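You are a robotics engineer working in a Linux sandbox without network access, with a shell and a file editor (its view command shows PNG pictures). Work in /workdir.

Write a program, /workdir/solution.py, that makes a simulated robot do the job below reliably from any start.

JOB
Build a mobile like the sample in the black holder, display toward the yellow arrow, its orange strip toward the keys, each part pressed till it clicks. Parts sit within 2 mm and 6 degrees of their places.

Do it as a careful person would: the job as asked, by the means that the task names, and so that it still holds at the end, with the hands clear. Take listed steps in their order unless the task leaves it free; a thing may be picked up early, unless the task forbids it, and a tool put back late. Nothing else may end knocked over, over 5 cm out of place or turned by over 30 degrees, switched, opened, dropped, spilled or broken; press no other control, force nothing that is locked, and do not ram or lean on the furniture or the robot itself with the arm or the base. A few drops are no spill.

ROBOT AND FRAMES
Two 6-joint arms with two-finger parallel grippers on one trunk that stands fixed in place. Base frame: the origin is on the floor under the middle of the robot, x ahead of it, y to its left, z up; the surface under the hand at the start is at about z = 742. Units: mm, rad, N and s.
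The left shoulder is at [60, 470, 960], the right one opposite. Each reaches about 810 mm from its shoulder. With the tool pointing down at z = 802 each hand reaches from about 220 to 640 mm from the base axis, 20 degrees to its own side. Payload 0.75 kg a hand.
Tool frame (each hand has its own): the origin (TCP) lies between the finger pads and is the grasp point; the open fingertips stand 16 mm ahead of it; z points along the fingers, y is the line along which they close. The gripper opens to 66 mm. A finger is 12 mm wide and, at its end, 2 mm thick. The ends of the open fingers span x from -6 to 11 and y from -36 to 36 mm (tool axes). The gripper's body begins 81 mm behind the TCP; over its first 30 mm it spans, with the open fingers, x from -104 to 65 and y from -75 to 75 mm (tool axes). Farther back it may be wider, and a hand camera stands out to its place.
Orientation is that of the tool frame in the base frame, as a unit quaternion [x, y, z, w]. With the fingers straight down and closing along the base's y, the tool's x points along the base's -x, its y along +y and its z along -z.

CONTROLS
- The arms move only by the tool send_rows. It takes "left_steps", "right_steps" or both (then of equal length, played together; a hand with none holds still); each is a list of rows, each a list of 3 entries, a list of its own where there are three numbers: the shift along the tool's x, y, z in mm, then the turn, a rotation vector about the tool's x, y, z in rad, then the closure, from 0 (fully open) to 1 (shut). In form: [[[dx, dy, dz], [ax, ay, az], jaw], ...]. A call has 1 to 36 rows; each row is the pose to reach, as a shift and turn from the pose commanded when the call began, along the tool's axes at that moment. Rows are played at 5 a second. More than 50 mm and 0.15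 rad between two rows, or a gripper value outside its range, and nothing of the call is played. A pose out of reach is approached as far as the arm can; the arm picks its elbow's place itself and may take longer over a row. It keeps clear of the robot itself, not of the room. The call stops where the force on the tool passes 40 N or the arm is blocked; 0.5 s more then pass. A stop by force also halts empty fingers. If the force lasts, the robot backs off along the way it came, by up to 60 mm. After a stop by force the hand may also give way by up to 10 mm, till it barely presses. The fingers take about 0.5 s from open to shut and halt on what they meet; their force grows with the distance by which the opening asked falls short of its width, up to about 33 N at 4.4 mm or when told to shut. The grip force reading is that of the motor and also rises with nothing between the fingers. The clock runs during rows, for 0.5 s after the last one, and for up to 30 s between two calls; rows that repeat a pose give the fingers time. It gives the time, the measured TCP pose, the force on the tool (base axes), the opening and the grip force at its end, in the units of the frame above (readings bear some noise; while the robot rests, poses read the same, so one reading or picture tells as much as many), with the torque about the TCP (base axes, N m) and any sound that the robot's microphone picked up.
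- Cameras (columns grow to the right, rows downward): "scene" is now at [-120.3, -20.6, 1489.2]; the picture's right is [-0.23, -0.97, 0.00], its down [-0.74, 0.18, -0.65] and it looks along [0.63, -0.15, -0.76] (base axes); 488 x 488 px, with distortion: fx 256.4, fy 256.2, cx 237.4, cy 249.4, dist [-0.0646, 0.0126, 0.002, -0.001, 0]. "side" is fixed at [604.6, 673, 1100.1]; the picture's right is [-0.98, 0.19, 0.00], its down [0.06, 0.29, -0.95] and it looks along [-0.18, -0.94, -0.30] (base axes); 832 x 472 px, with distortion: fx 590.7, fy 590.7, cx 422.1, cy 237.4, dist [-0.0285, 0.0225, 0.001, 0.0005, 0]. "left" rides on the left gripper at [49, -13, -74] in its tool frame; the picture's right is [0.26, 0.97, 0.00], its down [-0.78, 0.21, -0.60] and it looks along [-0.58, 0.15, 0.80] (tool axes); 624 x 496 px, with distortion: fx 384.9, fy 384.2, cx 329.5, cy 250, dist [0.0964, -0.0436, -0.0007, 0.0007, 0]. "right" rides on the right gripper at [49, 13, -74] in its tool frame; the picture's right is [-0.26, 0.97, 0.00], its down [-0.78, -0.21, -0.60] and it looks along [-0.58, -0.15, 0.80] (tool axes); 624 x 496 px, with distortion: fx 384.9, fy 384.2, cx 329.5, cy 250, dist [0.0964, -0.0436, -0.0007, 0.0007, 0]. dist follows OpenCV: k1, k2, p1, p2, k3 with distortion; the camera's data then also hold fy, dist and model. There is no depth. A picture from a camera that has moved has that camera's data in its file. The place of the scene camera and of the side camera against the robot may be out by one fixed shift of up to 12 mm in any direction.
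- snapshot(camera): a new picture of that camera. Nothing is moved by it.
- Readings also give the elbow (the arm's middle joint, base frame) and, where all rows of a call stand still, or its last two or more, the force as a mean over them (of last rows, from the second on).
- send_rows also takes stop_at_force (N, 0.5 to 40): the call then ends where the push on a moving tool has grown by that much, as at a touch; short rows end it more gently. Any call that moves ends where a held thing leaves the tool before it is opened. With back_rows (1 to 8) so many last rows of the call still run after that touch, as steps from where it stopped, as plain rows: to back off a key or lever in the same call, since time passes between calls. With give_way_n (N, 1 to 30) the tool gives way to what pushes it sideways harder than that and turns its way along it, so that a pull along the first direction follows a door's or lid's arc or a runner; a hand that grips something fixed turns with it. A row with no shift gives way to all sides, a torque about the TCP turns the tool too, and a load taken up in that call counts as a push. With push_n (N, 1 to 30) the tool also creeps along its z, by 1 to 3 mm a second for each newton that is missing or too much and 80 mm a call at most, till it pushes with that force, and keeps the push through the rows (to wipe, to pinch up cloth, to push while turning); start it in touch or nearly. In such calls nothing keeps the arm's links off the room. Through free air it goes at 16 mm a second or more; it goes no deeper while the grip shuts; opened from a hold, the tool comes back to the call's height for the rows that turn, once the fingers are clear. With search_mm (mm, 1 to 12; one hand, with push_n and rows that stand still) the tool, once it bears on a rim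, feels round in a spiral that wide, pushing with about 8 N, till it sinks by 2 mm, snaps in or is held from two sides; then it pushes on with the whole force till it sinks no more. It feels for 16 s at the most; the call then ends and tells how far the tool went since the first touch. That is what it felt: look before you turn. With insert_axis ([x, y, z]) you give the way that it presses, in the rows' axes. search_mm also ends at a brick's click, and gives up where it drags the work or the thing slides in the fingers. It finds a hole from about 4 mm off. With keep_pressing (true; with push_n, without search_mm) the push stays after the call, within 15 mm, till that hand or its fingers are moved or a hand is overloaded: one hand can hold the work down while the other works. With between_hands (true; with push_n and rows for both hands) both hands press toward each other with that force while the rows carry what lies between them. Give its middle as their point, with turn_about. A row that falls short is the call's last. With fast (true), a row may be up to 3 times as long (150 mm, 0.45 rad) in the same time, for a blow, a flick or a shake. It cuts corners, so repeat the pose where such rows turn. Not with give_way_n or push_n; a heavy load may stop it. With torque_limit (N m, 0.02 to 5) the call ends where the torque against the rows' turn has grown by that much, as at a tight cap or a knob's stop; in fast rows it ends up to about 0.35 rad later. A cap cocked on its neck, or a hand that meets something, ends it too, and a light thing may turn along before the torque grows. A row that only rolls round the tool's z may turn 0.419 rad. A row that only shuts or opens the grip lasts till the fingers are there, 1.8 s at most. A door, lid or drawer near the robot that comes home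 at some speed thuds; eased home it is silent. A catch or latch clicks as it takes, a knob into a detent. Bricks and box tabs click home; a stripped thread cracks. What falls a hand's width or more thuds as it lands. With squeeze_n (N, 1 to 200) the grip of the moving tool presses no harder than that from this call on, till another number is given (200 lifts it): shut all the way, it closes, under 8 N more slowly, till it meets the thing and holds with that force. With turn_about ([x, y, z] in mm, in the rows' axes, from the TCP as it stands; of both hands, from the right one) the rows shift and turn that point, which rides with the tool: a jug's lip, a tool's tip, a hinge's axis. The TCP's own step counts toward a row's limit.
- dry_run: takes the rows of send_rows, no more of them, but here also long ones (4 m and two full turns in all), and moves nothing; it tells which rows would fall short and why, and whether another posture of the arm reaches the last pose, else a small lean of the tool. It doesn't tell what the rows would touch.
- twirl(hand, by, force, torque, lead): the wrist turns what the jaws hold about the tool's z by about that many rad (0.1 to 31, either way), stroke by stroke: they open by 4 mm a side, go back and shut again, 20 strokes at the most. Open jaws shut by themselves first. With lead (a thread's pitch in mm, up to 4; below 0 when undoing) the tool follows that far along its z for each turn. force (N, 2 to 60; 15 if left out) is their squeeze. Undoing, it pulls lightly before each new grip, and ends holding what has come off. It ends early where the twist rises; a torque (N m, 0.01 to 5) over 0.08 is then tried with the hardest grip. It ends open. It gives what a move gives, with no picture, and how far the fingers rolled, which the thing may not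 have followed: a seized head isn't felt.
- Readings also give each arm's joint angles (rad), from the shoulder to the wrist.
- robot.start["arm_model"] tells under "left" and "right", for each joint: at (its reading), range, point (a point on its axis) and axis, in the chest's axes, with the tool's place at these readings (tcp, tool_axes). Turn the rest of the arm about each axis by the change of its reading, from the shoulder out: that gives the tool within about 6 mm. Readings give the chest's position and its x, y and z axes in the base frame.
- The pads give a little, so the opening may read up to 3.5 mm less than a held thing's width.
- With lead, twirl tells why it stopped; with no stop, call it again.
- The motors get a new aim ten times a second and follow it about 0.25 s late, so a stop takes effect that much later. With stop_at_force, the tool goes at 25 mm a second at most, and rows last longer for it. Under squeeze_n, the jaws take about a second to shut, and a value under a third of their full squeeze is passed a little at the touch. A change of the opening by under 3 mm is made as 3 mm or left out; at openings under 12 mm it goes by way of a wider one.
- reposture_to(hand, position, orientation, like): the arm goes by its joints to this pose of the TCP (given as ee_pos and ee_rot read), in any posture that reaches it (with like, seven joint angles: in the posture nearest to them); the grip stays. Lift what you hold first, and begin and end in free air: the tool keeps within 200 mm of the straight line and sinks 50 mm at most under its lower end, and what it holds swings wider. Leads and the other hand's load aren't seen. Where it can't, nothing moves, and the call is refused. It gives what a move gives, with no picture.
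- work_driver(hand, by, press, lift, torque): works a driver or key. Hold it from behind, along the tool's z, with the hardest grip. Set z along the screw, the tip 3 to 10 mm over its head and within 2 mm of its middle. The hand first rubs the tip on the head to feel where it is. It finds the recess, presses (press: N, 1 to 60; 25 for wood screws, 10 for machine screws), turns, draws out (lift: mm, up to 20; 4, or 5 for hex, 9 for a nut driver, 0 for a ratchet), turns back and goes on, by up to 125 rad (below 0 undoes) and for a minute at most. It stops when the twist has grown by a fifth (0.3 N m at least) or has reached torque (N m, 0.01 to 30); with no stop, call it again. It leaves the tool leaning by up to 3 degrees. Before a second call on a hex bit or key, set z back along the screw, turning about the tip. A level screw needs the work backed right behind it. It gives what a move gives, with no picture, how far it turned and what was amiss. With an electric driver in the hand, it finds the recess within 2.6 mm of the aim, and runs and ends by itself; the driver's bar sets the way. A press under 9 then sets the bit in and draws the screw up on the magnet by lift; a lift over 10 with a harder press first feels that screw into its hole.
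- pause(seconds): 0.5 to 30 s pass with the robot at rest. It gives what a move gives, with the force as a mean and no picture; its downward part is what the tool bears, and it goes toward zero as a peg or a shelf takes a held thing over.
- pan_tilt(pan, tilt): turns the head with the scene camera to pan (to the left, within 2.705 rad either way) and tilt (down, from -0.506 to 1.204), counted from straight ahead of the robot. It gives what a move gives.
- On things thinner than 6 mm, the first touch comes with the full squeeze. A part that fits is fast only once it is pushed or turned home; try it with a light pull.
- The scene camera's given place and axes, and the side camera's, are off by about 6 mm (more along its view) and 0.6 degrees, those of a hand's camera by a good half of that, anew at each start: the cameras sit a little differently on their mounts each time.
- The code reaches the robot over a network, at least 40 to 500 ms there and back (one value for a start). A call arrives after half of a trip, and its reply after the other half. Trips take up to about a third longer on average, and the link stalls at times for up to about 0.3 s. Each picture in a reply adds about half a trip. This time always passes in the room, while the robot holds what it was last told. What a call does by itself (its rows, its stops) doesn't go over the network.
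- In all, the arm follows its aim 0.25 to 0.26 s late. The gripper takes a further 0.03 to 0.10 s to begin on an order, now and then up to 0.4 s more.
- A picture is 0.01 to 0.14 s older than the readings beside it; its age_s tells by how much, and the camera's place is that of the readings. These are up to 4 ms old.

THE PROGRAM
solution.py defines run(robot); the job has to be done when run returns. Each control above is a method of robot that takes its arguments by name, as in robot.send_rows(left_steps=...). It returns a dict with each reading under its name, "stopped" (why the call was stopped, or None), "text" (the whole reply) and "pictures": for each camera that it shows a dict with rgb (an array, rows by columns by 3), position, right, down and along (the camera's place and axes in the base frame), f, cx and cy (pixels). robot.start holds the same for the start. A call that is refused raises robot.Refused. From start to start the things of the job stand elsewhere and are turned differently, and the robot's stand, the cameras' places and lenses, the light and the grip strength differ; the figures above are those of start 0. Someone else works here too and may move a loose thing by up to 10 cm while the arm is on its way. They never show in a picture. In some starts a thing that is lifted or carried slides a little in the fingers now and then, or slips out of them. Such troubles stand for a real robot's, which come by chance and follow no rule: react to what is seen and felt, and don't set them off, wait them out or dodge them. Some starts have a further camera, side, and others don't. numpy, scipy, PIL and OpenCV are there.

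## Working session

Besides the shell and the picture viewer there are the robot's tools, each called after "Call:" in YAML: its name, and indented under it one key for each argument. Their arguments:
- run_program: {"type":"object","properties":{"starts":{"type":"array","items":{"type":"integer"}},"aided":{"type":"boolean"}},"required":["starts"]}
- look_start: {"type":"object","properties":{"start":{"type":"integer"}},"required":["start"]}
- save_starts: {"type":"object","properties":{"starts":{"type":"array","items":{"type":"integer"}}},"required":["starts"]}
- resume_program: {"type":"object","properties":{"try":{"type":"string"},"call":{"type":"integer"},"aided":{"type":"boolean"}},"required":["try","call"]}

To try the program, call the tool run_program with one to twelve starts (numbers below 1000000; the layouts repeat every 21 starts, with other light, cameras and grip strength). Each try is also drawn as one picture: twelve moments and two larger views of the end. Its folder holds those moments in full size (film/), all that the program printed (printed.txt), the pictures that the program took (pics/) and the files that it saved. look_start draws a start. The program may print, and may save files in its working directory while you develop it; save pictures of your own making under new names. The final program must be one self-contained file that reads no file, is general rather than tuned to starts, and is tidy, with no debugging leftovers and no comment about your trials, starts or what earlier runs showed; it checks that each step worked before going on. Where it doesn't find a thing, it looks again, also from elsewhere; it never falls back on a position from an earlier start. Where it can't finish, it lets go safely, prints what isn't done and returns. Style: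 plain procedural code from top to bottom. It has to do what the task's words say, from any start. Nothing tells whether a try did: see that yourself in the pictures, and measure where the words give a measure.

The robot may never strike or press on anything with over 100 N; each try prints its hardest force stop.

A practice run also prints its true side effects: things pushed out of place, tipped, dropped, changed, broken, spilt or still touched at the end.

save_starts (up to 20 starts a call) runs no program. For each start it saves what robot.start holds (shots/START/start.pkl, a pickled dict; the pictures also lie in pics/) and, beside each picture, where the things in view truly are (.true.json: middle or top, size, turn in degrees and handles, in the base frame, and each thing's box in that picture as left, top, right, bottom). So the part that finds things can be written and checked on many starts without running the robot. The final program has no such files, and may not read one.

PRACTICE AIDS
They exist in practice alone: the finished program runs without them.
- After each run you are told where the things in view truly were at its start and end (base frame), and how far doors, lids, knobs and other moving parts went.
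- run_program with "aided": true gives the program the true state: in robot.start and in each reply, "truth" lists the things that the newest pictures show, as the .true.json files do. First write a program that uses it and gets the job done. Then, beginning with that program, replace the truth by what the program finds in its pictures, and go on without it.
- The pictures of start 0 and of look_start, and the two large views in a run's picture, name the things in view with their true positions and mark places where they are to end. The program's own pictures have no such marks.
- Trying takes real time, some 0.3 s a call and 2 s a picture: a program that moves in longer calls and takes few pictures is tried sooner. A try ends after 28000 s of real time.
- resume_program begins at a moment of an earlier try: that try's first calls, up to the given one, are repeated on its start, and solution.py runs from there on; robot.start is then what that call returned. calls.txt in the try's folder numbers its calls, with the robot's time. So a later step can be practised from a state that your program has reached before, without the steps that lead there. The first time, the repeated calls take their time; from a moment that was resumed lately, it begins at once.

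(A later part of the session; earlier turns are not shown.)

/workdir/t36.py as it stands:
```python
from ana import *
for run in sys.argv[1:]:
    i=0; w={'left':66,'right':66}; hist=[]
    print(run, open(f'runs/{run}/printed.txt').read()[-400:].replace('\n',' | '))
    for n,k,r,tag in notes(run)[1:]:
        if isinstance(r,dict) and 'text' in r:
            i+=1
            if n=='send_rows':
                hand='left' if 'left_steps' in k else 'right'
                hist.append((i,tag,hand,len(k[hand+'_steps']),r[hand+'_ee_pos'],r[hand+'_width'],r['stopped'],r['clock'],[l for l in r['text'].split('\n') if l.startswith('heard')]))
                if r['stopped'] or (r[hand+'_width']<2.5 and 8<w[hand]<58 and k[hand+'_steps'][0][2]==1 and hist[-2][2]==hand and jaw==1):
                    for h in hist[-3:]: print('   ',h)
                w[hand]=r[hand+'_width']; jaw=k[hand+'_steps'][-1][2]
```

```bash
cd /workdir && cat src/f_survey.py
```

```text
# ---------------------------------------------------------------- finding the parts

LOOSE_PLAY = (10, 10, 20, 0.1, 0.1, 0.1)
CLOSE_PLAY = (2, 2, 1, 0.01, 0.01, 0.03)
CLEAR_RAY = np.array([0, -0.27, 0.963])


def new_part(name):
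    """A part's state: where it lies (None if unknown or held), and the last picture that showed it there."""
    return Record(name=name, kind="cap" if name in KEY_PLACES else name, place=None, seen=None, seated=False,
                  presses=0, setbacks=0, rounds=0)


def look(job, arm):
    reply = job.robot.snapshot(camera=arm.hand)
    listen(job, reply)
    return new_view(arm, reply["pictures"][arm.hand])


def sightings_of(job, arm):
    return [one for one in job.sightings if one.arm is arm and one.place]


def sight_fingers(job, view):
    """Tie the camera to the open fingertips."""
    arm = view.arm
    fit = fit_edges(view, finger_edges(arm), np.linalg.inv(true_mount(arm)), (4, 4, 4, 0.01, 0.01, 0.01),
                    (7, 3, 1, 1), masked=False)
    if fit.share > 0.8:
        job.sightings.append(new_sighting(view, fit, "fingers", None))
        calibrate(job)


def sight_load(job, view):
    """Measure how the held part sits in the fingers, and take it out of the picture."""
    arm, load = view.arm, view.arm.load
    if load.part.kind == "cap":
        tool = true_tool(arm, view.joints)
        match = seek_cap(view, tool @ load.pose, load.part.name)
        pose, load.sure = np.linalg.inv(tool) @ match.pose, convinces(view, match, 0.75)
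        job.robot.note("load", (load.part.name, match.score, step_between(load.pose, pose)))  # dev
    else:
        kind = load.part.kind
        fit = fit_edges(view_for(view, kind), EDGES[kind], np.linalg.inv(true_mount(arm)) @ load.pose,
                        (2, 2, 2, 0.05, 0.05, 0.05), (4, 3, 2, 1, 1))
        pose, load.sure = fit and true_mount(arm) @ fit.pose, fit and fit.share > LEAST_SHARE[kind] - 0.1
        job.robot.note("load", (load.part.name, fit and fit.share, fit and step_between(load.pose, pose)))  # dev
    if load.sure:
        load.pose = pose
    mask_out(view, part_points(load.part, load.pose, -0.2, 1.2))


def on_bench(job, point):
    """Whether a point lies where loose parts can be."""
    if not job.holder.place:
        return True
    x, y, _ = moved(np.linalg.inv(pose_of(job.holder.place)), point)
    return abs(x) < 430 and MAT_FRONT - 20 < y < 345 and point[0] > 150


def blocked(job, view, point):
    """Whether the sample's stand or the robot's deck lies between the camera and the point."""
    return gap(np.linspace(point, true_camera(view)[:3, 3], 30), furniture(job)[:3]) < 3


def cap_in_sight(view, part, pose):
    pose = np.linalg.inv(true_camera(view)) @ pose
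    return np.linalg.norm(pose[:3, 3]) < 350 and in_sight(view, part_points(part, pose, 1)).all()


def cap_evidence(view, pose, seat, match):
    """A matched cap as equations for the pose, in the camera's frame, of the thing that has it at this seat."""
    points = np.array([(x, y, CAP_SIZE[2]) for x in (-4, 4) for y in (-3, 3)] * 2)
    normals = np.repeat(np.eye(2), 4, axis=0)
    pixels, slopes = pixel_slopes(view, pose, points + seat, normals)
    target = project(view, moved(np.linalg.inv(true_camera(view)) @ match.pose, points))
    return np.c_[slopes, ((target - pixels) * normals).sum(1)]


def joint_fit(pose, evidence):
    return Record(pose=pose, evidence=np.linalg.qr(np.vstack(evidence), mode="r")[:6])


def find_phone(job, view):
    """A fit of the body in the holder, by its own marks and those of the parts seated on it, or None."""
    body, camera = pose_of(job.parts["body"].place), true_camera(view)
    screen = EDGES["display"] + np.r_[SEATS["display"], np.zeros(7)]
    plain = in_sight(view_for(view, "display"), moved(np.linalg.inv(camera) @ body, screen[:, :3]))
    edges = np.vstack([EDGES["body"], screen[plain & job.parts["display"].seated]])
    points = moved(body, edges[:, :3])
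    rays = (camera[:3, 3] - points) / (camera[2, 3] - points[:, 2:])
    boxes = obstacles(job, job.holder)
    edges = edges[np.all([gaps(points + rise * rays, boxes) > 0.7 for rise in (1, 3, 5, 7, 9)], axis=0)]
    pose, evidence = np.linalg.inv(camera) @ body, []
    fit = fit_edges(view, edges, pose, CLOSE_PLAY, (2, 1, 1)) if len(edges) else None
    job.robot.note("phone", fit and (fit.share, fit.used.sum()))  # dev
    if fit and fit.share > 0.8:
        pose, evidence = fit.pose, [fit.evidence]
    for key, seat in KEY_PLACES.items():
        guess = camera @ pose @ frame(seat)
        if job.parts[key].seated and cap_in_sight(view, job.parts[key], guess):
            match = fit_cap(view, guess, key)
            job.robot.note("seated", (key, match.score, step_between(guess, match.pose)))  # dev
            if match.score > 0.88:
                evidence.append(cap_evidence(view, pose, seat, match))
                job.parts[key].seen = view
    return joint_fit(pose, evidence) if evidence else None


def may_be_keypad(job, pose):
    """The body's empty keypad and orange strip can pass for a display that is turned round."""
    body = job.parts["body"]
    if not body.place:
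        return True
    offset = step_between(pose_of(body.place), pose)
    return np.hypot(*offset[:2]) < 20 and abs(offset[5]) > 2.7


def search_part(job, view, part, centre, size):
    """Search a square of the mat for one of the large parts."""
    camera, edges = true_camera(view), EDGES[part.kind]
    lost = part.name in job.lost_at
    heights = (-20, 0, 20) if len(sightings_of(job, view.arm)) < 3 else (-10, 0, 10, 22) if lost else (0,)
    guesses = [search_edges(view, edges, centre + Z * height, size) for height in heights]
    fits = [fit_edges(view, edges, np.linalg.inv(camera) @ guess, LOOSE_PLAY, (8, 4, 2, 1, 1)) for guess in guesses]
    least = LEAST_SHARE[part.kind]
    fits = [fit for fit in fits if fit and fit.share > least and fit.seen > least * (0.65 if part.place else 0.88)]
    fits = [fit for fit in fits for pose in [camera @ fit.pose]
            if pose[2, 2] > (0.85 if lost else 0.97) and on_bench(job, pose[:3, 3]) and not blocked(job, view, pose[:3, 3])
            and not (part.kind == "display" and may_be_keypad(job, pose))]
    return max(fits, key=lambda fit: fit.seen, default=None)


def find_large(job, view, part):
    """A fit of the holder or of the loose body, display or cover in this picture, or None."""
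    camera, view = true_camera(view), view_for(view, part.kind)
    if not part.place:
        ray = camera[:3, :3] @ CLEAR_RAY
        level = job.mat_z + REST_HEIGHT * (part.kind == "display")
        return search_part(job, view, part, camera[:3, 3] + ray * (level - camera[2, 3]) / ray[2], 500)
    guess, edges = np.linalg.inv(camera) @ pose_of(part.place), EDGES[part.kind]
    if in_sight(view, moved(guess, edges[:, :3])).mean() < 0.45:
        return None
    fit = fit_edges(view, edges, guess, CLOSE_PLAY, (3, 2, 1, 1))
    job.robot.note("large", (part.name, fit and fit.share))  # dev
    if fit and fit.share > LEAST_SHARE[part.kind]:
        return fit
    return search_part(job, view, part, part.place.numbers[:3], 260)


def mat_spots(job, view, but=()):
    """Poses on the mat where the picture shows something like a keycap, apart from all known parts but these."""
    known = [part_points(part, pose_of(part.place)) for part in job.parts.values() if part.place and part.name not in but]
    taken = furniture(job)
    if job.holder.place:
        known += [moved(pose_of(job.holder.place), lattice((-450, MAT_FRONT - 60, 0), (450, MAT_FRONT, 0), (2, 2, 1)))]
        taken += part_boxes(job.holder)
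    return [spot for spot in cap_spots(view, job.mat_z, known) for point in [spot[:3, 3]]
            if distance(spot, true_camera(view)) < 350 and on_bench(job, point) and not blocked(job, view, point)
            and gap(point + 4 * Z, taken) > 0]


def holder_spots(job, view):
    """Poses on the holder and the phone where something has come to lie since the overview, if this is its like."""
    before, spots = job.overview, []
    if before and before.arm is view.arm and abs(before.joints - view.joints).max() < 0.03:
        body = pose_of(job.parts["body"].place)
        floors = obstacles(job) + [box(body, (-25, -59, 0), (25, 7, 9.2))]
        for patch in changes(before, view, body @ frame(Z * 12), (105, 185)):
            ray = along_rays(view, patch[:3, 3], job.mat_z + np.arange(45, 3.2, -0.25)[:, None])
            middle = ray[np.argmax(np.r_[gaps(ray[:-1], floors) < 3.3, True])]
            spots.append(frame(middle - 3.3 * Z, Z * yaw_of(patch)))
    return spots


def find_caps(job, view, caps):
    """Fits of those of these keycaps that can be read in this picture, by key."""
    camera, matches = true_camera(view), {}
    for part in caps:
        if part.place and cap_in_sight(view, part, pose_of(part.place)):
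            match = seek_cap(view, pose_of(part.place), part.name)
            job.robot.note("known", (part.name, match.score, step_between(pose_of(part.place), match.pose), distance(camera, match.pose)))  # dev
            if convinces(view, match, 0.85):
                matches[part.name] = match
    open_keys = [part.name for part in caps if part.name not in matches]
    for spot in mat_spots(job, view, open_keys) + holder_spots(job, view) if open_keys else []:
        match = read_cap(view, spot[:3, 3])
        if match.key in open_keys and convinces(view, match, 0.89):
            matches[match.key] = match
    poses = {key: np.linalg.inv(camera) @ match.pose for key, match in matches.items()}
    return {key: joint_fit(pose, [cap_evidence(view, pose, 0, matches[key])]) for key, pose in poses.items()}


def place_seen(job, view, fit, part):
    """A new place for a part that this fit shows: on the mat, on the display's rest, or wherever it has fallen."""
    pose = true_camera(view) @ fit.pose
    height = pose[2, 3] - job.mat_z
    if part.name in job.lost_at and (height > 2.5 or pose[2, 2] < 0.999):
        return new_place(job, pose, None)
    return new_place(job, pose, REST_HEIGHT * (part.kind == "display" and (not job.rest or height > REST_HEIGHT / 2)))


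def observe(job, arm):
    """Take a picture and enter what it shows into the map; a part that lies elsewhere now gets a new place."""
    view, body = look(job, arm), job.parts["body"]
    if arm.load:
        sight_load(job, view)
    elif arm.width > OPEN - 1 and sum(one.arm is arm and not one.place for one in job.sightings) < 2:
        sight_fingers(job, view)
    loose = [part for part in job.parts.values() if not part.seated and (part.place or not arm.load)]
    found = [(part, find_large(job, view, part)) for part in loose if part.kind != "cap"]
    if body.seated:
        found += [(body, find_phone(job, view))]
    elif not body.place or body.place.height == 0:
        found += [(job.holder, find_large(job, view, job.holder))]
    if len(sightings_of(job, arm)) >= 2:
        caps = find_caps(job, view, [part for part in loose if part.kind == "cap"])
        found += [(job.parts[key], fit) for key, fit in caps.items()]
    entries = [(part, fit, new_sighting(view, fit, part.kind, part.place or place_seen(job, view, fit, part)))
               for part, fit in found if fit]
    job.sightings += [sighting for _, _, sighting in entries]
    calibrate(job, 5 if len(sightings_of(job, arm)) < 25 else 2)
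    strays = [entry for entry in entries if entry[2].misfit > 9 and not entry[0].seated]
    for part, fit, sighting in strays:
        sighting.place = place_seen(job, view, fit, part)
    if strays:
        calibrate(job)
    for part, _, sighting in entries:
        if sighting.misfit > 9:
            job.sightings = [one for one in job.sightings if one is not sighting]
        else:
            part.place, part.seen = sighting.place, view
            job.rest = part.place if part.place.height == REST_HEIGHT else job.rest
    job.robot.note("observe", ([(part.name, round(sighting.misfit, 1)) for part, _, sighting in entries], [e[0].name for e in strays], arm.errors, job.mat_z, {p.name: p.place.numbers for p in job.parts.values() if p.place}))  # dev
    return view


def view_joints(job, arm, point, reach, novelty=0.0):
    """Joint readings for a steep look at the point from reach mm, or None.

    With novelty, wrist postures that the calibration has not seen yet are preferred.
    """
    known = np.array([one.joints for one in sightings_of(job, arm)] + [np.full(6, 9.0)])
    boxes, choices = furniture(job), []
    for heading in np.radians(np.arange(0, 360, 15)):
        for lean in np.radians((-10, 5, 18, 32)):
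            tool = tool_pose(point, heading, lean, moved(true_mount(arm), CLEAR_RAY * reach))
            joints = joints_for(arm, tool)
            points = hand_points(tool, OPEN)
            if within_range(joints) and joints[2] > 0.45 and min(gap(points, boxes), points[:, 2].min() - job.mat_z) > 40:
                fresh = np.linalg.norm((known - joints) * (1, 1, 1, 2, 2, 0.7), axis=1).min()
                cost = 3 * (lean - 0.3) ** 2 + 0.1 * abs(joints - arm.joints).max() - novelty * min(fresh, 1.5)
                choices.append((cost, joints))
    return min(choices, key=lambda choice: choice[0])[1] if choices else None


def look_at(job, arm, point, reach, novelty=0.0):
    joints = view_joints(job, arm, point, reach, novelty)
    if joints is None:
        return None
    go_to(job, arm, joints)
    return observe(job, arm)


def nearest_arm(job, point):
    return min(job.arms.values(), key=lambda arm: np.linalg.norm(np.subtract(SHOULDER[arm.hand], point)))


def working_arm(job):
    return min(job.arms.values(), key=lambda arm: abs(tool_now(arm)[1, 3]))


def find_holder(job):
    for x, y in ((450, 0), (450, -70), (430, 70), (520, 0), (370, 0), (450, -150), (430, 150)):
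        for arm in job.arms.values():
            look_at(job, arm, (x, y, job.mat_z), 340, 0.5)
            if job.holder.place:
                return
    raise Trouble("the holder was not found")


def calibrate_arm(job, arm):
    """Look at the holder and its surroundings in varied postures."""
    for reach in (320, 300, 260, 230, 200, 280, 250, 300):
        look_at(job, arm, job.holder.place.numbers[:3], reach, 1.0)
        if len({one.joints.tobytes() for one in sightings_of(job, arm)}) >= 5:
            return
    raise Trouble(f"the {arm.hand} camera did not see enough to calibrate its arm")


def survey(job, about):
    """Look over the mat, nearest to the given point first and three times at most, and yield each view."""
    grid = moved(pose_of(job.holder.place),
                 [(x, y, 0) for x in np.arange(-380, 381, 40) for y in np.arange(-180, 301, 40)])
    grid = grid[(grid[:, 0] > 200) & (gaps(grid, furniture(job)) > 10)]
    looks = np.zeros(len(grid))
    while looks.min() < 3:
        crossing = np.array([nearest_arm(job, point) is not working_arm(job) for point in grid])
        index = np.argmin(np.linalg.norm(grid - about, axis=1) + 150 * crossing + 1000 * looks)
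        outward = (grid[index] - about) / max(np.linalg.norm(grid[index] - about), 100) * 50
        view = look_at(job, nearest_arm(job, grid[index]), grid[index] + outward, 290, 0.5)
        covered = np.arange(len(grid)) == index
        if view:
            camera = true_camera(view)
            covered |= np.all([in_sight(view, moved(np.linalg.inv(camera), grid + offset))
                               for offset in (25 * X, -25 * X, 25 * Y, -25 * Y)]
                              + [np.linalg.norm(grid - camera[:3, 3], axis=1) < 335], axis=0)
            yield view
        looks += covered


def find_parts(job):
    for _ in survey(job, job.holder.place.numbers[:3]):
        if all(part.place for part in job.parts.values()):
            return


def search_near(job, part, about):
    """Look closely at a pose on the mat. Gives the pose, turned like that one, of a keycap there that can't be read."""
    view = look_at(job, nearest_arm(job, about[:3, 3]), about[:3, 3], 180)
    spots = [spot for spot in mat_spots(job, view) if distance(spot, about) < 45] if view and not part.place else []
    spots += [spot @ frame(turn=Z * np.pi) for spot in spots]
    return min(spots, key=lambda spot: distance(spot, about) - spot[:3, 0] @ about[:3, 0], default=None)


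def search_holder(job, part, about):
    """Repeat the overview of the holder. Gives the pose of what has come to lie there."""
    if not job.overview:
        return None
    go_to(job, job.overview.arm, job.overview.joints)
    return next(iter(holder_spots(job, observe(job, job.overview.arm))), None)


def search_mat(job, part, about):
    """Look over the mat till the part is found. Gives the pose of a keycap that can't be read, if one turns up first."""
    for view in survey(job, about[:3, 3]):
        for spot in mat_spots(job, view) if part.kind == "cap" else []:
            stray = None if part.place else search_near(job, part, spot)
            if stray is not None:
                return stray
        if part.place:
            break
    return None
```

```bash
cd /workdir && cat src/g_assemble.py
```

```text
# ---------------------------------------------------------------- choosing grips

GRIP_SPOTS = {"body": [(0, y, 1.8) for y in (0, -18, 18, -34, 34)], "display": [(0, 0, 0.6)], "cap": [(0, 0, 3.2)],
              "cover": [(0, y, 0.8) for y in (13.8, -10, 34, -30)]}
PRESS_SPOT = {"display": (0, 0, 4), "cap": (0, 0, 6.6), "cover": (0, 13.8, 5)}
DETOUR = 0.5
ROLL = np.radians(80)
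MOST_PRESSES, MOST_SETBACKS, MOST_ROUNDS = 3, 8, 2
HEADINGS = np.arange(4) * np.pi / 2
LEANS = np.radians((-48, -44, -38, -32, -26, -20, -14, -8, -3, 3, 8, 14, 20, 26, 32, 37, 41))
SKEWS = (0, -0.2, 0.2, -0.42, 0.42)
TIGHT_SPOTS = [(np.linspace(-0.55, 0.55, 23), (0, 0, 0), 11)] + [(SKEWS, (x, 0, z), 7) for z in (0, 1.7) for x in (0, -4, 4)]


def lowest_corner(lean):
    return TIP - X * np.sign(lean) * 5.85


def tip_pose(point, heading, lean):
    """Tool pose with the fingertips' lowest corner at the point's height, their bearing part right over it."""
    inward = 5.85 * max(0.0, 1 - abs(lean) / 0.61)
    held = lowest_corner(lean) + X * np.sign(lean) * inward
    return tool_pose(np.add(point, Z * inward * np.sin(abs(lean))), heading, lean, held)


def grips(part, skews=(0.0,), shift=(0, 0, 0), spare=12):
    """Ways to hold a part: the tool's pose in the part's frame, the opening, and how much less sure the hold is.

    A skewed grip turns the part square as it shuts. The shift counts along the fingertips' edge, across it and up.
    After setbacks with the part, chance has a say in the cost, so that other grips get tried.
    """
    width, length, _ = SIZES[part.kind]
    spots, chance = GRIP_SPOTS[part.kind], np.random.default_rng(part.setbacks)
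    return [Record(tool=tip_pose(moved(frame(spot, Z * heading), shift), heading + skew, lean), heading=heading,
                   skew=skew, lean=lean, across=across, opening=min(OPEN, across + spare),
                   cost=2 * (lean - 0.1) ** 2 + 3 * abs(skew) + 0.012 * abs(spot[1] - spots[0][1])
                   + 0.3 * np.linalg.norm(shift) + 0.1 * (12 - spare) + chance.uniform(0, 0.5 * part.setbacks))
            for heading, side in zip(HEADINGS, (length, width) * 2) for skew in skews
            for across in [side / np.cos(skew) + 11.7 * np.tan(abs(skew))] if across < OPEN - 3.5
            for spot in spots for lean in LEANS]


def work_cost(job, arm, tool, opening, tall, low=None):
    """How awkward it is to work in this pose and above it; infinite where the arm or the fingers don't get there."""
    joints = joints_for(arm, tool)
    if not within_range(joints):
        return np.inf
    above, points = joints_for(arm, hovering(tool)), hand_points(tool, opening)
    headroom, room = gap(points, tall), gap(points, low) if low else np.inf
    if not within_range(above) or headroom < 2.5 or room < 1 or points[:, 2].min() < job.mat_z + 0.3:
        return np.inf
    elbow = min(joints[2], above[2])
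    return (4 * max(0, 0.95 - elbow) ** 2 + 15 * max(0, 0.45 - elbow) + max(0, 0.7 - joints[4]) ** 2
            + 1 / room + (6 / headroom) ** 2)


def ranked(options):
    return sorted((option for option in options if option[0] < np.inf), key=lambda option: option[0])


def opens_freely(tool, width, boxes):
    """Whether fingers that hold something this wide have room to let go of it."""
    return gap(hand_points(tool, width + 7), boxes) > 0.4


def seat_grips(job, part):
    """Cost, arm and grip of each way to hold the part in its seat, the best first; one that has to drop it is worse."""
    seat, tall, low = raised(seat_of(job, part), PROUD[part.kind]), furniture(job), obstacles(job, part)
    ways = ranked((grip.cost + work_cost(job, arm, seat @ grip.tool, grip.opening, tall) + DETOUR * cramped, arm, grip)
                  for grip in grips(part) if -0.5 < grip.lean < 0.67
                  for cramped in [not opens_freely(seat @ grip.tool, grip.across - 1, low)] for arm in job.arms.values())
    if not ways:
        raise Trouble(f"no grip reaches the seat of the {part.name}")
    return ways


def rolling_grips(job, part):
    """Cost, arm and grip of each way to hold a keycap with the fingers pointing far toward its y."""
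    return [(grip.cost, arm, grip) for grip in grips(part) if grip.tool[1, 2] > 0.65 for arm in job.arms.values()]


def taking(job, part, ways):
    """Those of these ways to hold the part that can take it from where it lies, with that cost added, the best first.

    Fingers that would brush a neighbour as they shut are a last resort.
    """
    pose, tall, low = pose_of(part.place), furniture(job), obstacles(job, part)
    ways = ranked((cost + work_cost(job, arm, pose @ grip.tool, grip.opening, tall, low), arm, grip)
                  for cost, arm, grip in ways)
    return ranked((cost + 3 * any(gap(hand_points(pose @ grip.tool, grip.opening - shut), low) < 0 for shut in (6, 12)),
                   arm, grip) for cost, arm, grip in ways)


def on_mat(job, points):
    """Whether these points lie well within the mat and ahead of the robot's deck."""
    x, y, _ = moved(np.linalg.inv(pose_of(job.holder.place)), points).T
    return abs(x).max() < 255 and y.min() > MAT_FRONT + 4 and points[:, 0].min() > 230


def free_spots(job, part, ends):
    """Cost and pose of free spots on the mat, first those where one of these ways to hold the part can take it."""
    tall, low, holder = furniture(job), obstacles(job, part), pose_of(job.holder.place)
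    ends = {(arm.hand, grip.heading, grip.cost // 0.3): (cost, arm, grip) for cost, arm, grip in ends[::-1]}.values()
    spots = []
    for x, y, yaw in np.random.default_rng(0).uniform((-220, -150, 0), (220, 130, 2 * np.pi), (8000, 3)):
        pose = holder @ frame((x, y, 0), Z * yaw)
        points = part_points(part, pose)
        room = gap(points, low + tall)
        if room > 10 and on_mat(job, points):
            onward = min(cost + work_cost(job, arm, pose @ grip.tool, grip.opening, tall, low) for cost, arm, grip in ends)
            spots.append((min(onward, 9) + 3 / room + np.hypot(x, y) / 1000, pose))
        if len(spots) == 300:
            break
    return ranked(spots)


def pick_grips(job, part):
    """Cost, arm and grip of each way to pick the part up, the best first; in a tight spot, of less sure ways."""
    ways = []
    for choice in [(SKEWS,), *TIGHT_SPOTS]:
        more = [(grip.cost, arm, grip) for grip in grips(part, *choice) for arm in job.arms.values()]
        ways = ranked(ways + taking(job, part, more))
        if ways and ways[0][0] < 3:
            break
    if not ways:
        raise Trouble(f"no grip reaches the {part.name}")
    return ways


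def plan_move(job, part):
    """Arm and grip to pick the part up with, and whether they also serve at its seat."""
    tall, low = furniture(job), obstacles(job, part)
    starts, ends = pick_grips(job, part), seat_grips(job, part)
    plans = [(*way, True) for way in taking(job, part, ends)]
    if not plans or plans[0][0] > starts[0][0] + ends[0][0] + DETOUR:
        spots = free_spots(job, part, ends)[:60]
        plans += [(cost + onward + work_cost(job, arm, spot @ grip.tool, grip.opening, tall, low) + DETOUR, arm, grip, False)
                  for cost, arm, grip in starts[:50] for onward, spot in spots]
    return ranked(plans + [(99, *starts[0][1:], False)])[0][1:]


# ---------------------------------------------------------------- handling

def hover(job, arm, tool):
    """Go above this tool pose and look."""
    go_to(job, arm, joints_for(arm, hovering(tool)))
    return observe(job, arm)


def look_closely(job, arm, part, tool):
    """Go above the part for a tool pose given in its frame. Tells whether it still lies where it was thought to."""
    expected = pose_of(part.place)
    above = hover(job, arm, expected @ tool)
    others = (look_at(job, arm, expected[:3, 3], reach, 0.5) for reach in (170, 230))
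    if part.seen is not above and not any(view and part.seen is view for view in others):
        part.place, job.lost_at[part.name] = None, raised(expected, job.mat_z - expected[2, 3])
        return False
    change = step_between(expected, pose_of(part.place))
    if np.linalg.norm(change[:3]) > 8 or np.linalg.norm(change[3:]) > 0.2:
        return False
    if part.seen is not above:
        go_to(job, arm, joints_for(arm, hovering(pose_of(part.place) @ tool)))
    return True


def unsettle(job, part):
    """A part that was touched may have shifted, so its next sighting starts afresh."""
    play = (0.7, 0.7, 0.15, 0.007) if part.seated else (100, 100, part.place.play[2], 1)
    part.place = new_place(job, pose_of(part.place), part.place.height, play)


def pick_up(job, part, arm, grip):
    """From above the part, grip it and lift it."""
    pose = pose_of(part.place)
    tool = pose @ grip.tool
    if gap(hand_points(tool, grip.opening), obstacles(job, part)) < 0.3:
        raise Trouble(f"something is in the fingers' way at the {part.name}")
    arm.jaw = 1 - grip.opening / OPEN
    move_to(job, arm, raised(tool, 9), rest=2)
    miss = lower(job, arm, tool, TIP, 1.0)
    unsettle(job, part)
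    if miss[2] < -1.3 or np.hypot(*miss[:2]) > 2.5:
        raise Trouble(f"the fingers did not get down to the {part.name}")
    held = np.linalg.inv(tool_now(arm)) @ pose @ frame(turn=Z * grip.skew)
    held[1, 3] = 0.0
    set_opening(job, arm, 0)
    job.robot.note("grip", (part.name, miss, miss_of(arm, tool, TIP), arm.width, grip.opening))  # dev
    if arm.width < EMPTY:
        raise Trouble(f"the fingers missed the {part.name}")
    arm.load, part.place = Record(part=part, pose=held, sure=False), None
    withdraw(job, arm)


def let_go(job, arm, height, height_play):
    """Open the fingers a little over the part, which then lies at this height above the mat, and rise."""
    load, opening = arm.load, min(OPEN, arm.width + 7)
    pose = tool_now(arm) @ load.pose
    set_opening(job, arm, opening)
    if arm.width < opening - 2:
        set_opening(job, arm, 0)
        raise Trouble(f"the fingers had no room to let go of the {load.part.name}")
    arm.load, load.part.place = None, new_place(job, pose, height, (100, 100, height_play, 1))
    withdraw(job, arm)


def touch_down(job, arm, tool, point, tolerance):
    """Lower a point of the tool till it bears lightly about where this pose has it."""
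    lower(job, arm, raised(tool, -1), point, tolerance)
    push(job, arm, point, (4,))


def put_aside(job, arm, onward=seat_grips):
    """Lay the held part on a free spot of the mat, where the onward grips can take it."""
    for _ in range(3):
        tall, low, held = furniture(job), obstacles(job), np.linalg.inv(arm.load.pose)
        spots = ranked((cost + work_cost(job, arm, raised(spot, 4) @ held, min(OPEN, arm.width + 14), tall, low), spot)
                       for cost, spot in free_spots(job, arm.load.part, onward(job, arm.load.part)))
        if not spots:
            raise Trouble(f"there is no free spot for the {arm.load.part.name}")
        pose = spots[0][1]
        hover(job, arm, pose @ held)
        if gap(part_points(arm.load.part, pose), obstacles(job)) > 8:
            break
    tool, middle = pose @ np.linalg.inv(arm.load.pose), arm.load.pose[:3, 3]
    move_to(job, arm, raised(tool, 7))
    lower(job, arm, raised(tool, -0.5), middle, 3.0)
    let_go(job, arm, 0.0, 0.15)


def set_in(job, arm):
    """Lay the held part into its seat. Tells whether it got there; if not it is still held."""
    load, part, clicks = arm.load, arm.load.part, job.clicks
    hover(job, arm, seat_of(job, part) @ np.linalg.inv(load.pose))
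    if not load.sure:
        return False
    pose = raised(seat_of(job, part), PROUD[part.kind])
    tool, middle, boxes = pose @ np.linalg.inv(load.pose), load.pose[:3, 3], obstacles(job)
    fall = next((height for height in np.arange(0, 8, 0.25) if opens_freely(raised(tool, height), arm.width, boxes)), 8)
    move_to(job, arm, raised(tool, fall + 8))
    if fall:
        miss = lower(job, arm, raised(tool, fall), middle, 0.6)
    else:
        for _ in range(3):
            touch_down(job, arm, tool, middle, 0.8)
            slide(job, arm, tool, middle, 0.3)
            miss = miss_of(arm, tool, middle)
            if miss[2] > -2.6:
                break
    job.robot.note("set_in", (part.name, fall, miss, step_between(pose, tool_now(arm) @ load.pose)))  # dev
    if part.kind != "body":
        unsettle(job, job.parts["body"])
    if job.clicks == clicks and (np.hypot(*miss[:2]) > 1.2 or miss[2] < -2.6 or (fall and miss[2] > 0.9)):
        withdraw(job, arm)
        return False
    let_go(job, arm, pose[2, 3] - job.mat_z, 0.3)
    part.presses = 0
    return True


def move_part(job, part):
    """Take a loose part to its seat, or to a spot where it can be gripped better."""
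    if part.kind == "cap" and not job.overview:
        job.overview = look_at(job, working_arm(job), job.parts["body"].place.numbers[:3], 270)
    arm, grip, direct = plan_move(job, part)
    job.robot.note("plan", (part.name, arm.hand, direct, grip.heading, grip.cost, step_of(grip.tool), pose_of(part.place)))  # dev
    if not look_closely(job, arm, part, grip.tool):
        return
    pick_up(job, part, arm, grip)
    if not direct:
        put_aside(job, arm)
    elif not any(set_in(job, arm) for _ in range(4)):
        raise Trouble(f"the {part.name} did not go into its seat")


def roll_over(job, part, pose):
    """Tip a keycap that does not show its legend onto its next face, or take it to where that can be done."""
    part.place, job.lost_at[part.name] = new_place(job, pose, None), raised(pose, job.mat_z - pose[2, 3])
    try:
        rolls = [way for way in taking(job, part, rolling_grips(job, part)) if way[0] < 5]
        _, arm, grip = (rolls or pick_grips(job, part))[0]
        job.robot.note("plan", (part.name + " roll" * bool(rolls) + " stray", arm.hand, False, grip.heading, grip.cost, step_of(grip.tool), pose))  # dev
        go_to(job, arm, joints_for(arm, hovering(pose @ grip.tool)))
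        pick_up(job, part, arm, grip)
        if rolls:
            arm.load.pose = arm.load.pose @ frame(Z * 3.2, X * ROLL) @ frame(Z * -6)
        put_aside(job, arm, rolling_grips)
        job.lost_at[part.name] = pose_of(part.place)
    finally:
        part.place = None


def seek_part(job, part):
    """Look for a part that has no place. A keycap may have fallen onto the holder, or onto its side or face."""
    about = job.lost_at.get(part.name, pose_of(job.holder.place))
    for search in (search_near, search_holder, search_mat) if part.kind == "cap" else (search_mat,):
        stray = search(job, part, about)
        if part.place:
            return
        if stray is not None:
            roll_over(job, part, stray)
            return
    part.setbacks = MOST_SETBACKS
    raise Trouble(f"the {part.name} is nowhere to be seen")


def in_seat(job, part):
    """Whether the part lies near enough to its seat to be eased in and pressed."""
    if not part.place:
        return False
    offset = step_between(seat_of(job, part), pose_of(part.place))
    return np.hypot(*offset[:2]) < 4 and abs(offset[2]) < 4 and abs(offset[5]) < 0.25


def press(job, part):
    """Press a part that lies in its seat till it clicks, with the corner of the shut fingertips."""
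    seat, tall = seat_of(job, part), furniture(job)
    options = ranked((work_cost(job, arm, seat @ tool, OPEN, tall) + 2 * (lean - 0.1) ** 2
                      + 0.5 * abs(joints_for(arm, seat @ tool) - arm.joints).max(), arm, tool, lowest_corner(lean))
                     for arm in job.arms.values() for heading in HEADINGS for lean in LEANS if 0.1 < abs(lean) < 0.67
                     for tool in [tool_pose(PRESS_SPOT[part.kind], heading, lean, lowest_corner(lean))])
    _, arm, tool, corner = options[0]
    if not look_closely(job, arm, part, tool) or not in_seat(job, part):
        return
    pose, seat, clicks = pose_of(part.place), seat_of(job, part), job.clicks
    job.robot.note("lies", (part.name, part.presses, step_between(seat, pose)))  # dev
    part.presses += 1
    arm.jaw = 1.0
    move_to(job, arm, raised(pose @ tool, 7), rest=3)
    touch_down(job, arm, pose @ tool, corner, 0.6)
    job.robot.note("touch", (part.name, miss_of(arm, pose @ tool, corner)))  # dev
    if np.hypot(*step_between(seat, pose)[:2]) > 0.6:
        slide(job, arm, seat @ np.linalg.inv(pose) @ tool_now(arm), corner, 0.35)
    else:
        slide(job, arm, seat @ tool, corner, 1.0)
    for forces in ((10, 16), (20, 24), (28, 32)):
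        push(job, arm, corner, forces)
        job.robot.note("push", (part.name, forces, miss_of(arm, seat @ tool, corner), job.clicks - clicks))  # dev
        if job.clicks > clicks:
            break
    unsettle(job, part)
    unsettle(job, job.parts["body"])
    withdraw(job, arm)


def check_body(job, body):
    """The body has no catch: it is home when it lies flat between the holder's brackets."""
    _, arm, grip = min(seat_grips(job, body), key=lambda way: distance(tool_now(way[1]), seat_of(job, body)))
    if look_closely(job, arm, body, grip.tool):
        offset = step_between(seat_of(job, body), pose_of(body.place))
        job.robot.note("lies", (body.name, 0, offset))  # dev
        body.seated = np.hypot(*offset[:2]) < 1.5 and abs(offset[2]) < 1 and abs(offset[5]) < 0.025
        body.presses = MOST_PRESSES


# ---------------------------------------------------------------- the job

# In this order all keycaps but the last two have two opposite sides free for the fingers.
STAGES = (["body"], ["display"], "call end 4 6 * # 1 3 7 9 5 0 2 8".split(), ["cover"])


def recover(job):
    """Get each hand empty and clear of the work, as it may not be after a step that went wrong."""
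    for arm in job.arms.values():
        points = hand_points(tool_now(arm), arm.width)
        if min(points[:, 2].min() - job.mat_z, gap(points, obstacles(job) + furniture(job)[:1])) < 12:
            if not arm.load and arm.width > EMPTY:
                set_opening(job, arm, arm.width + 4)
            withdraw(job, arm)
        if arm.load:
            put_aside(job, arm)


def next_step(job, part):
    if not part.place:
        seek_part(job, part)
    elif not in_seat(job, part) or part.presses >= MOST_PRESSES:
        move_part(job, part)
    elif part.kind == "body":
        check_body(job, part)
    else:
        press(job, part)


def attempt(job, part, step):
    """Take a step with the part, from empty hands. Tells whether something clicked."""
    clicks = job.clicks
    job.robot.tag = part.name  # dev
    try:
        recover(job)
        step(job, part)
    except Trouble as trouble:
        print(f"{part.name}: {trouble}")
        part.setbacks += 1
    return job.clicks > clicks


def fit_part(job, part):
    """Work on one part, a step at a time as its state asks, till it is home or has had too many setbacks."""
    part.setbacks, part.rounds = 0, part.rounds + 1
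    for _ in range(30):
        if attempt(job, part, next_step) and in_seat(job, part):
            part.seated, job.overview = True, None
        if part.seated or part.setbacks >= MOST_SETBACKS:
            return


def caught_parts(job):
    return [part for part in job.parts.values() if part.seated and part.kind != "body"]


def mend(job):
    """A pop that no click has made up for means that a part has come loose: press those near it again."""
    suspects = [part for part in caught_parts(job) if part.kind != "display" or not job.parts["cover"].seated]
    for part in sorted(suspects, key=lambda part: distance(pose_of(part.place), job.popped_at))[:6]:
        if job.clicks - job.pops < len(caught_parts(job)):
            part.seated = False
            attempt(job, part, press)
            part.seated, part.rounds = in_seat(job, part), 0
    job.pops = job.clicks - len(caught_parts(job))


def next_part(job):
    """The part to work on: of the first stage that isn't complete, the one that was tried least."""
    for stage in STAGES:
        parts = [job.parts[name] for name in stage if not job.parts[name].seated]
        if parts:
            return min(parts, key=lambda part: part.rounds)
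    return None


def run(robot):
    job = Record(robot=robot, arms={hand: new_arm(robot.start, hand) for hand in SHOULDER}, places=[], sightings=[],
                 mat_z=MAT_Z, holder=new_part("holder"), parts={name: new_part(name) for name in SEATS}, rest=None,
                 overview=None, lost_at={}, clicks=0, pops=0, popped_at=np.eye(4))
    job = robot.resumed(job)  # dev
    try:
        for arm in job.arms.values():
            anchor(job, arm)
        if not job.holder.place:  # dev-block
            find_holder(job)
            for arm in job.arms.values():
                calibrate_arm(job, arm)
            find_parts(job)
        while part := next_part(job):
            if part.rounds == MOST_ROUNDS:
                raise Trouble(f"the {part.name} could not be fitted")
            robot.checkpoint(job, part.name)  # dev
            fit_part(job, part)
            mend(job)
    except Trouble as trouble:
        print(f"Stopped: {trouble}. Not fitted:", ", ".join(part.name for part in job.parts.values() if not part.seated))
    try:
        recover(job)
        for arm in job.arms.values():
            park(job, arm)
    except Trouble as trouble:
        print(f"The hands are not clear: {trouble}")
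```

```bash
cd /workdir && cat harness.py build.py ana.py ed.py; cat rp.py dbg.py
```

```text
# dev only: logs every call of the program
import pickle, time, numpy as np
class Spy:
    def __init__(s,robot,ck=None): s._r=robot; s.start=robot.start; s.Refused=robot.Refused; s.log=[('start',{},robot.start,'')]; s.tag=''; s.t0=time.time(); s.ck=ck; s.n=0
    def __getattr__(s,n):
        f=getattr(s._r,n)
        def call(**k):
            r=f(**k); s.n+=1; s.log.append((n,k,r,s.tag)); return r
        return call
    def note(s,n,x): s.log.append((n,{'n':s.n},pickle.loads(pickle.dumps(x)),s.tag))
    def resumed(s,job):
        if not s.ck: return job
        job=pickle.load(open('/workdir/runs/'+s.ck,'rb')); job.robot=s; s.n=job.n
        import sol; sol.take_reading(job,{**s.start,'text':''}) if 'left_ee_pos' in s.start else None
        return job
    def checkpoint(s,job,name):
        name={'*':'star','#':'hash'}.get(name,name); parts=[job.holder,*job.parts.values()]; seen=[p.seen for p in parts]
        for p in parts: p.seen=None
        job.robot=None; job.n=s.n; pickle.dump(job,open(f'ck_{name}.pkl','wb')); job.robot=s
        for p,v in zip(parts,seen): p.seen=v
        s.note('checkpoint',name); s.job=job
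    def save(s):
        if 'job' in s.__dict__: s.checkpoint(s.job,'last')
        pickle.dump(s.log,open('log.pkl','wb')); print('calls',s.n,'real %.0fs cpu %.0fs'%(time.time()-s.t0,time.process_time()))
import glob,re,sys,shutil
def source(): return ''.join(open(f).read() for f in sorted(glob.glob('/workdir/src/*.py'))).rstrip()+'\n'
def final():
    out=[]; indent=None
    for line in source().split('\n'):
        depth=len(line)-len(line.lstrip())
        if indent is not None and depth<=indent: indent=None
        if line.endswith('# dev-block'): indent=depth; continue
        if line.endswith('# dev'): continue
        out.append(line[4:] if indent is not None else line)
    return '\n'.join(out)
def dev(ck=None):
    open('/workdir/sol.py','w').write(source())
    open('/workdir/solution.py','w').write(f'''import sys
sys.path.insert(0,'/workdir')
import sol, harness
def run(robot):
    spy=harness.Spy(robot,{ck!r})
    try: sol.run(spy)
    finally: spy.save()
''')
if __name__=='__main__':
    if sys.argv[1:]==['final']: open('/workdir/solution.py','w').write(final())
    else: dev(*sys.argv[1:])
import sys,pickle,numpy as np,glob,os
from sol import *
np.set_printoptions(precision=1,suppress=True,linewidth=200)
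D4=np.array([1,1,1,57.3]); D6=np.array([1,1,1,57.3,57.3,57.3])
def notes(run):
    f=f'runs/{run}/notes.pkl'
    if not os.path.exists(f):
        L=pickle.load(open(f'runs/{run}/log.pkl','rb'))
        for n,k,r,tag in L:
            if isinstance(r,dict) and 'pictures' in r: r['pictures']={c:{a:b for a,b in p.items() if a!='rgb'} for c,p in r['pictures'].items()}
        pickle.dump(L,open(f,'wb'))
    return pickle.load(open(f,'rb'))
f=lambda a:'('+' '.join('%.1f'%x for x in a)+')'
def lean_of(g): 
    T=frame(g[:3],g[3:]); h=T[:2,0]/np.linalg.norm(T[:2,0]); return np.degrees(np.arcsin(T[:2,2]@h))
def story(run,only=None):
    line=''
    for n,k,r,tag in notes(run):
        if only and tag not in only: continue
        if n=='plan': print(line); line=f"@{k['n']} {r[0]} {r[1][0]}{'!' if r[2] else '~'} h{np.degrees(r[3]):.0f} l{lean_of(r[5]):.0f}"
        elif n=='grip': line+=f" grip{f(r[2][:3])}w{r[3]}"
        elif n=='load': line+=f" L{r[1] or 0:.2f}{f((r[2]*D6)[[0,1,2,5]]) if r[2] is not None else ''}"
        elif n=='set_in': line+=f" in{r[1]}{f((r[3]*D6)[[0,1,2,5]])}"
        elif n=='lies': line+=f" lies{f((r[2]*D6)[[0,1,5]])}"
        elif n=='touch': line+=f" t{f(r[1][:3])}"
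        elif n=='push': line+=f" {r[1][-1]}:{r[2][2]:.1f}{'*'*r[3]}"
        elif isinstance(r,dict) and r.get('stopped'): line+=' STOP '+r['stopped']
        elif isinstance(r,dict) and 'text' in r and n!='start':
            h=[l for l in r['text'].split('\n') if l.startswith('heard') and l!='heard: snap']
            if h: line+=' '+h[0]
    print(line)
if __name__=='__main__': story(sys.argv[1],sys.argv[2:])
def sub(f,a,b,n=1):
    import glob
    f=glob.glob(f'/workdir/src/{f}*.py')[0]; s=open(f).read(); assert a in s,(f,a); open(f,'w').write(s.replace(a,b,n))
# replay helper: every hand-camera picture of a run with the state around it
from dbg import *
import copy
def shots(run):
    L=pickle.load(open(f'/workdir/runs/{run}/log.pkl','rb')); st=L[0][2]; last=st; i=0; out=[]; state={}; errors={h:np.zeros(12) for h in SHOULDER}; cur=None
    mounts={h:new_arm(st,h) for h in SHOULDER} if 'left' in st['pictures'] and 'right' in st['pictures'] else None
    for n,k,r,tag in L[1:]:
        if isinstance(r,dict) and 'text' in r:
            i+=1
            if 'left_width' in r: last=r
            if n=='snapshot' and k['camera'] in SHOULDER:
                h=k['camera']; arm=copy.copy(mounts[h]); arm.width=last.get(h+'_width',66); arm.errors=errors[h]
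                cur=Record(i=i,hand=h,arm=arm,pic=r['pictures'][h],truth=r.get('truth'),tag=tag,load=state.get(h),notes=[],run=run); out.append(cur)
        elif n=='state': state[r[0]]=r[4]
        elif n=='observe': errors[cur.hand]=cur.arm.errors=r[2]; cur.mat_z=r[3]; cur.places=r[4]; cur.entries=r[0]
        elif cur and n in('load','known','large','phone','seated'): cur.notes.append((n,r))
    return out
def view_of(s): return new_view(s.arm,s.pic)
def gam(im): return (np.clip(im/255,0,1)**0.75*255).astype(np.uint8)[...,::-1].copy()
import build; open('/workdir/sol.py','w').write(build.source())
from sol import *
import sol, pickle, time, sys
from plot import grid, panel
np.set_printoptions(precision=2,suppress=True,linewidth=170)
def draw(im,view,edges,pose,col=(255,0,255),k=1):
    for u in project(view,moved(pose,edges[:,:3])): cv2.circle(im,tuple(np.round((u+.5)*k-.5).astype(int).tolist()),0 if k==1 else 1,col,-1)
def base(view):
    im=(np.clip(view.rgb/255,0,1)**0.75*255).astype(np.uint8)
    c,_=cv2.findContours(view.free,cv2.RETR_LIST,cv2.CHAIN_APPROX_SIMPLE); cv2.drawContours(im,c,-1,(255,128,0))
    return im
def load(run):
    L=pickle.load(open(f'/workdir/runs/{run}/log.pkl','rb')); st=L[0][2]
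    job=Record(arms={h:new_arm(st,h) for h in ('left','right')},places=[],sightings=[],mat_z=MAT_Z)
    P=[]; last=st; T={}
    for n,k,r,tag in L:
        if not isinstance(r,dict): continue
        for t in r.get('truth',[]): T[t['name']]=t
        if 'left_width' in r: last=r
        if n=='snapshot' and k['camera'] in job.arms: P.append((k['camera'],r['pictures'][k['camera']],last,tag,r.get('truth')))
    return L,job,P,T
def mk(job,p):
    arm=job.arms[p[0]]; arm.width=p[2][p[0]+'_width']; return new_view(arm,p[1])
NAMES={'body':'keypad phone body','display':'small display','cover':'red front cover'}
KEYS=dict(zip('call end one two three four five six seven eight nine star zero hash'.split(),'call end 1 2 3 4 5 6 7 8 9 * 0 #'.split()))
RUNS=['010_start%d'%s for s in (0,1,3,5,8,13,15,16,18,20)]
def views(run,job):
    L=pickle.load(open(f'/workdir/runs/{run}/log.pkl','rb')); last=L[0][2]; out=[]
    for n,k,r,tag in L:
        if not isinstance(r,dict): continue
        if 'left_width' in r: last=r
        if n=='snapshot' and k['camera'] in job.arms:
            arm=job.arms[k['camera']]; arm.width=last.get(k['camera']+'_width',66); v=new_view(arm,r['pictures'][k['camera']]); v.tag=tag; v.width=arm.width; out.append(v)
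    return out
def ck(path): 
    job=pickle.load(open('/workdir/runs/'+path,'rb')); job.robot=Record(note=lambda *a:None); return job
DEG=np.array([1,1,1,57.3,57.3,57.3])
def drawfit(v,edges,fit,k=2):
    im=cv2.resize(base(v),None,fx=k,fy=k); e=edges[fit.used]
    draw(im,v,e[fit.agree],fit.pose,(0,255,0),k); draw(im,v,e[~fit.agree],fit.pose,(255,0,0),k); return im[...,::-1].copy()
```

```bash
cd /workdir && python t36.py 026_start4 026_start27 2>&1 | tail -20; ls runs | tail -14; ls runs/026_start27 | head -40; cat t35.py t63.py | head -60
```

```text
026_start4 3: the 3 slipped out of the fingers | Stopped: the next parts cannot go on. Not fitted: 3, cover | calls 1491 real 2266s cpu 258s | 
    (405, '3', 'left', 19, [422.4, -7.6, 805.9], 13.6, None, 727.5, [])
    (406, '3', 'left', 19, [425.5, 38.4, 814.8], 13.6, None, 731.8, [])
    (407, '3', 'left', 19, [428.3, 70.5, 814.8], 0.0, 'stopped in row 12 (left hand): the held thing left the tool; the commanded pose is now the measured one', 735.0, [])
026_start27 #: the # slipped out of the fingers | Stopped: the next parts cannot go on. Not fitted: #, cover | calls 1538 real 2366s cpu 229s | 
    (928, '#', 'right', 2, [419.2, -41.1, 792.2], 13.9, None, 1569.0, [])
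    (929, '#', 'right', 2, [418.8, -41.3, 789.1], 13.9, None, 1570.1, [])
    (930, '#', 'right', 2, [419.3, -40.9, 787.3], 0.0, 'stopped in row 2 (right hand): the held thing left the tool; the commanded pose is now the measured one', 1571.6, [])
025_start20
025_start4
026_start18
026_start20
026_start22
026_start24
026_start26
026_start27
026_start28
026_start29
026_start30
026_start31
026_start36
026_start4
calls.txt
ck_0.pkl
ck_1.pkl
ck_2.pkl
ck_3.pkl
ck_4.pkl
ck_5.pkl
ck_6.pkl
ck_7.pkl
ck_8.pkl
ck_9.pkl
ck_body.pkl
ck_call.pkl
ck_display.pkl
ck_end.pkl
ck_hash.pkl
ck_last.pkl
ck_star.pkl
film
film.png
log.pkl
notes.pkl
pics
printed.txt
solution.py
from dbg import *
ims=[]
def numbered(run,job):
    L=pickle.load(open(f'/workdir/runs/{run}/log.pkl','rb')); last=L[0][2]; out={}; i=0
    for n,k,r,tag in L[1:]:
        if not (isinstance(r,dict) and 'text' in r): continue
        i+=1
        if 'left_width' in r: last=r
        if n=='snapshot' and k['camera'] in job.arms:
            arm=job.arms[k['camera']]; arm.width=last.get(k['camera']+'_width',66); v=new_view(arm,r['pictures'][k['camera']]); v.tag=tag; v.width=arm.width; v.truth=r.get('truth'); out[i]=v
    return out
if __name__=='__main__':
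  for run,idx in (('022_start0',(115,117,119)),('022_start5',(120,124,122)),('022_start2',(230,237,235))):
    job=ck(run+'/ck_display.pkl'); V=numbered(run,job)
    for i in idx:
        v=V[i]; P=pose_of(job.parts['display'].place) if run!='022_start2' else seat_of(job,job.parts['display'])
        g=np.linalg.inv(true_camera(v))@P
        fit=fit_edges(v,EDGES['display'],g,LOOSE_PLAY,(4,3,2,1,1))
        im=drawfit(v,EDGES['display'],fit); c=project(v,g[:3,3])*2; x,y=np.clip(c.astype(int)-200,0,(1248-400,992-400))
        im=im[y:y+400,x:x+400].copy(); cv2.putText(im,f'{run} {i} {fit.share:.2f}',(3,14),0,.5,(0,255,255)); ims.append(im)
  grid(ims,3,'tmp/a.png')
# cap spots: recall on known caps, false spots, yaw accuracy
from rp import *
import glob
def jobof(s,J):
    job=Record(holder=J.holder,parts={},rest=J.rest,mat_z=s.mat_z)
    for name in SEATS:
        p=new_part(name); job.parts[name]=p
        if name in s.places: p.place=Record(numbers=s.places[name],tilt=np.eye(4))
    return job
def corners(part,m=1.0):
    return moved(pose_of(part.place),lattice((-.5,-.5,0),(.5,.5,1),(2,2,2))*(np.add(SIZES[part.kind],2*m)))
if __name__=='__main__':
  IM=[]
  for run in sys.argv[1:]:
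    J=ck(run+'/ck_last.pkl'); S=shots(run); n=hit=0; E=[]; F=[]; M=[]; t0=time.time(); nv=0
    for s in S[8:]:
        if s.load is not None or not hasattr(s,'places'): continue
        v=view_of(s); cam=true_camera(v)
        if cam[2,3]<742+150: continue
        job=jobof(s,J); nv+=1
        if nv>45: break
        caps=[p for p in job.parts.values() if p.kind=='cap' and p.place and p.place.numbers[2]<s.mat_z+3]
        known=[corners(p) for p in job.parts.values() if p.place and p not in caps]
        sp=cap_spots(v,s.mat_z,known)
        for p in caps:
            P=pose_of(p.place); o=cam[:3,3]-P[:3,3]
            if cap_in_sight(v,p,P) and np.hypot(*o[:2])<0.95*o[2] and not blocked(job,v,P[:3,3]):
                n+=1; d=[distance(P,q) for q in sp]
                if d and min(d)<5:
                    hit+=1; e=step_between(P,sp[np.argmin(d)]); E.append([np.hypot(*e[:2]),abs((np.degrees(e[5])+45)%90-45),abs((np.degrees(e[5])+90)%180-90)>45,np.hypot(*o[:2])/o[2]])
                else:
                    ok=in_sight(v,moved(np.linalg.inv(cam)@P,lattice((-9.7,-8.7,6),(9.7,8.7,6),(3,3,1)))).all()
                    if ok: M.append((s.i,p.name,round(np.hypot(*o[:2])/o[2],2))); IM.append(cv2.resize(gam(flat_picture(v,P@frame(Z*6),(100,100),2)[0]),(200,200)))
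        for q in sp:
            if all(distance(q,pose_of(p.place))>8 for p in caps) and on_bench(job,q[:3,3]) and not blocked(job,v,q[:3,3]) and distance(q,cam)<350 and gap(q[:3,3]+4*Z,obstacles(job)+furniture(job))>0:
                F.append((s.i,np.round(moved(np.linalg.inv(pose_of(J.holder.place)),q[:3,3])[:2]).astype(int).tolist()))
    E=np.array(E); E=E if len(E) else np.zeros((1,4)); st=np.vstack([E[E[:,3]<0.35],np.zeros(4)])
    print(run,'views',nv,'recall',hit,n,'xy',np.percentile(E[:,0],[50,95,100]),'steep yaw',np.percentile(st[:,1],[50,95,100]),'swap',st[:,2].mean().round(2),'t',round((time.time()-t0)/nv,2),'\n    false',len(F),F[:14],'missed',M)
  if IM: grid(IM,8,'/workdir/tmp/a_'+sys.argv[1]+'.png')
```

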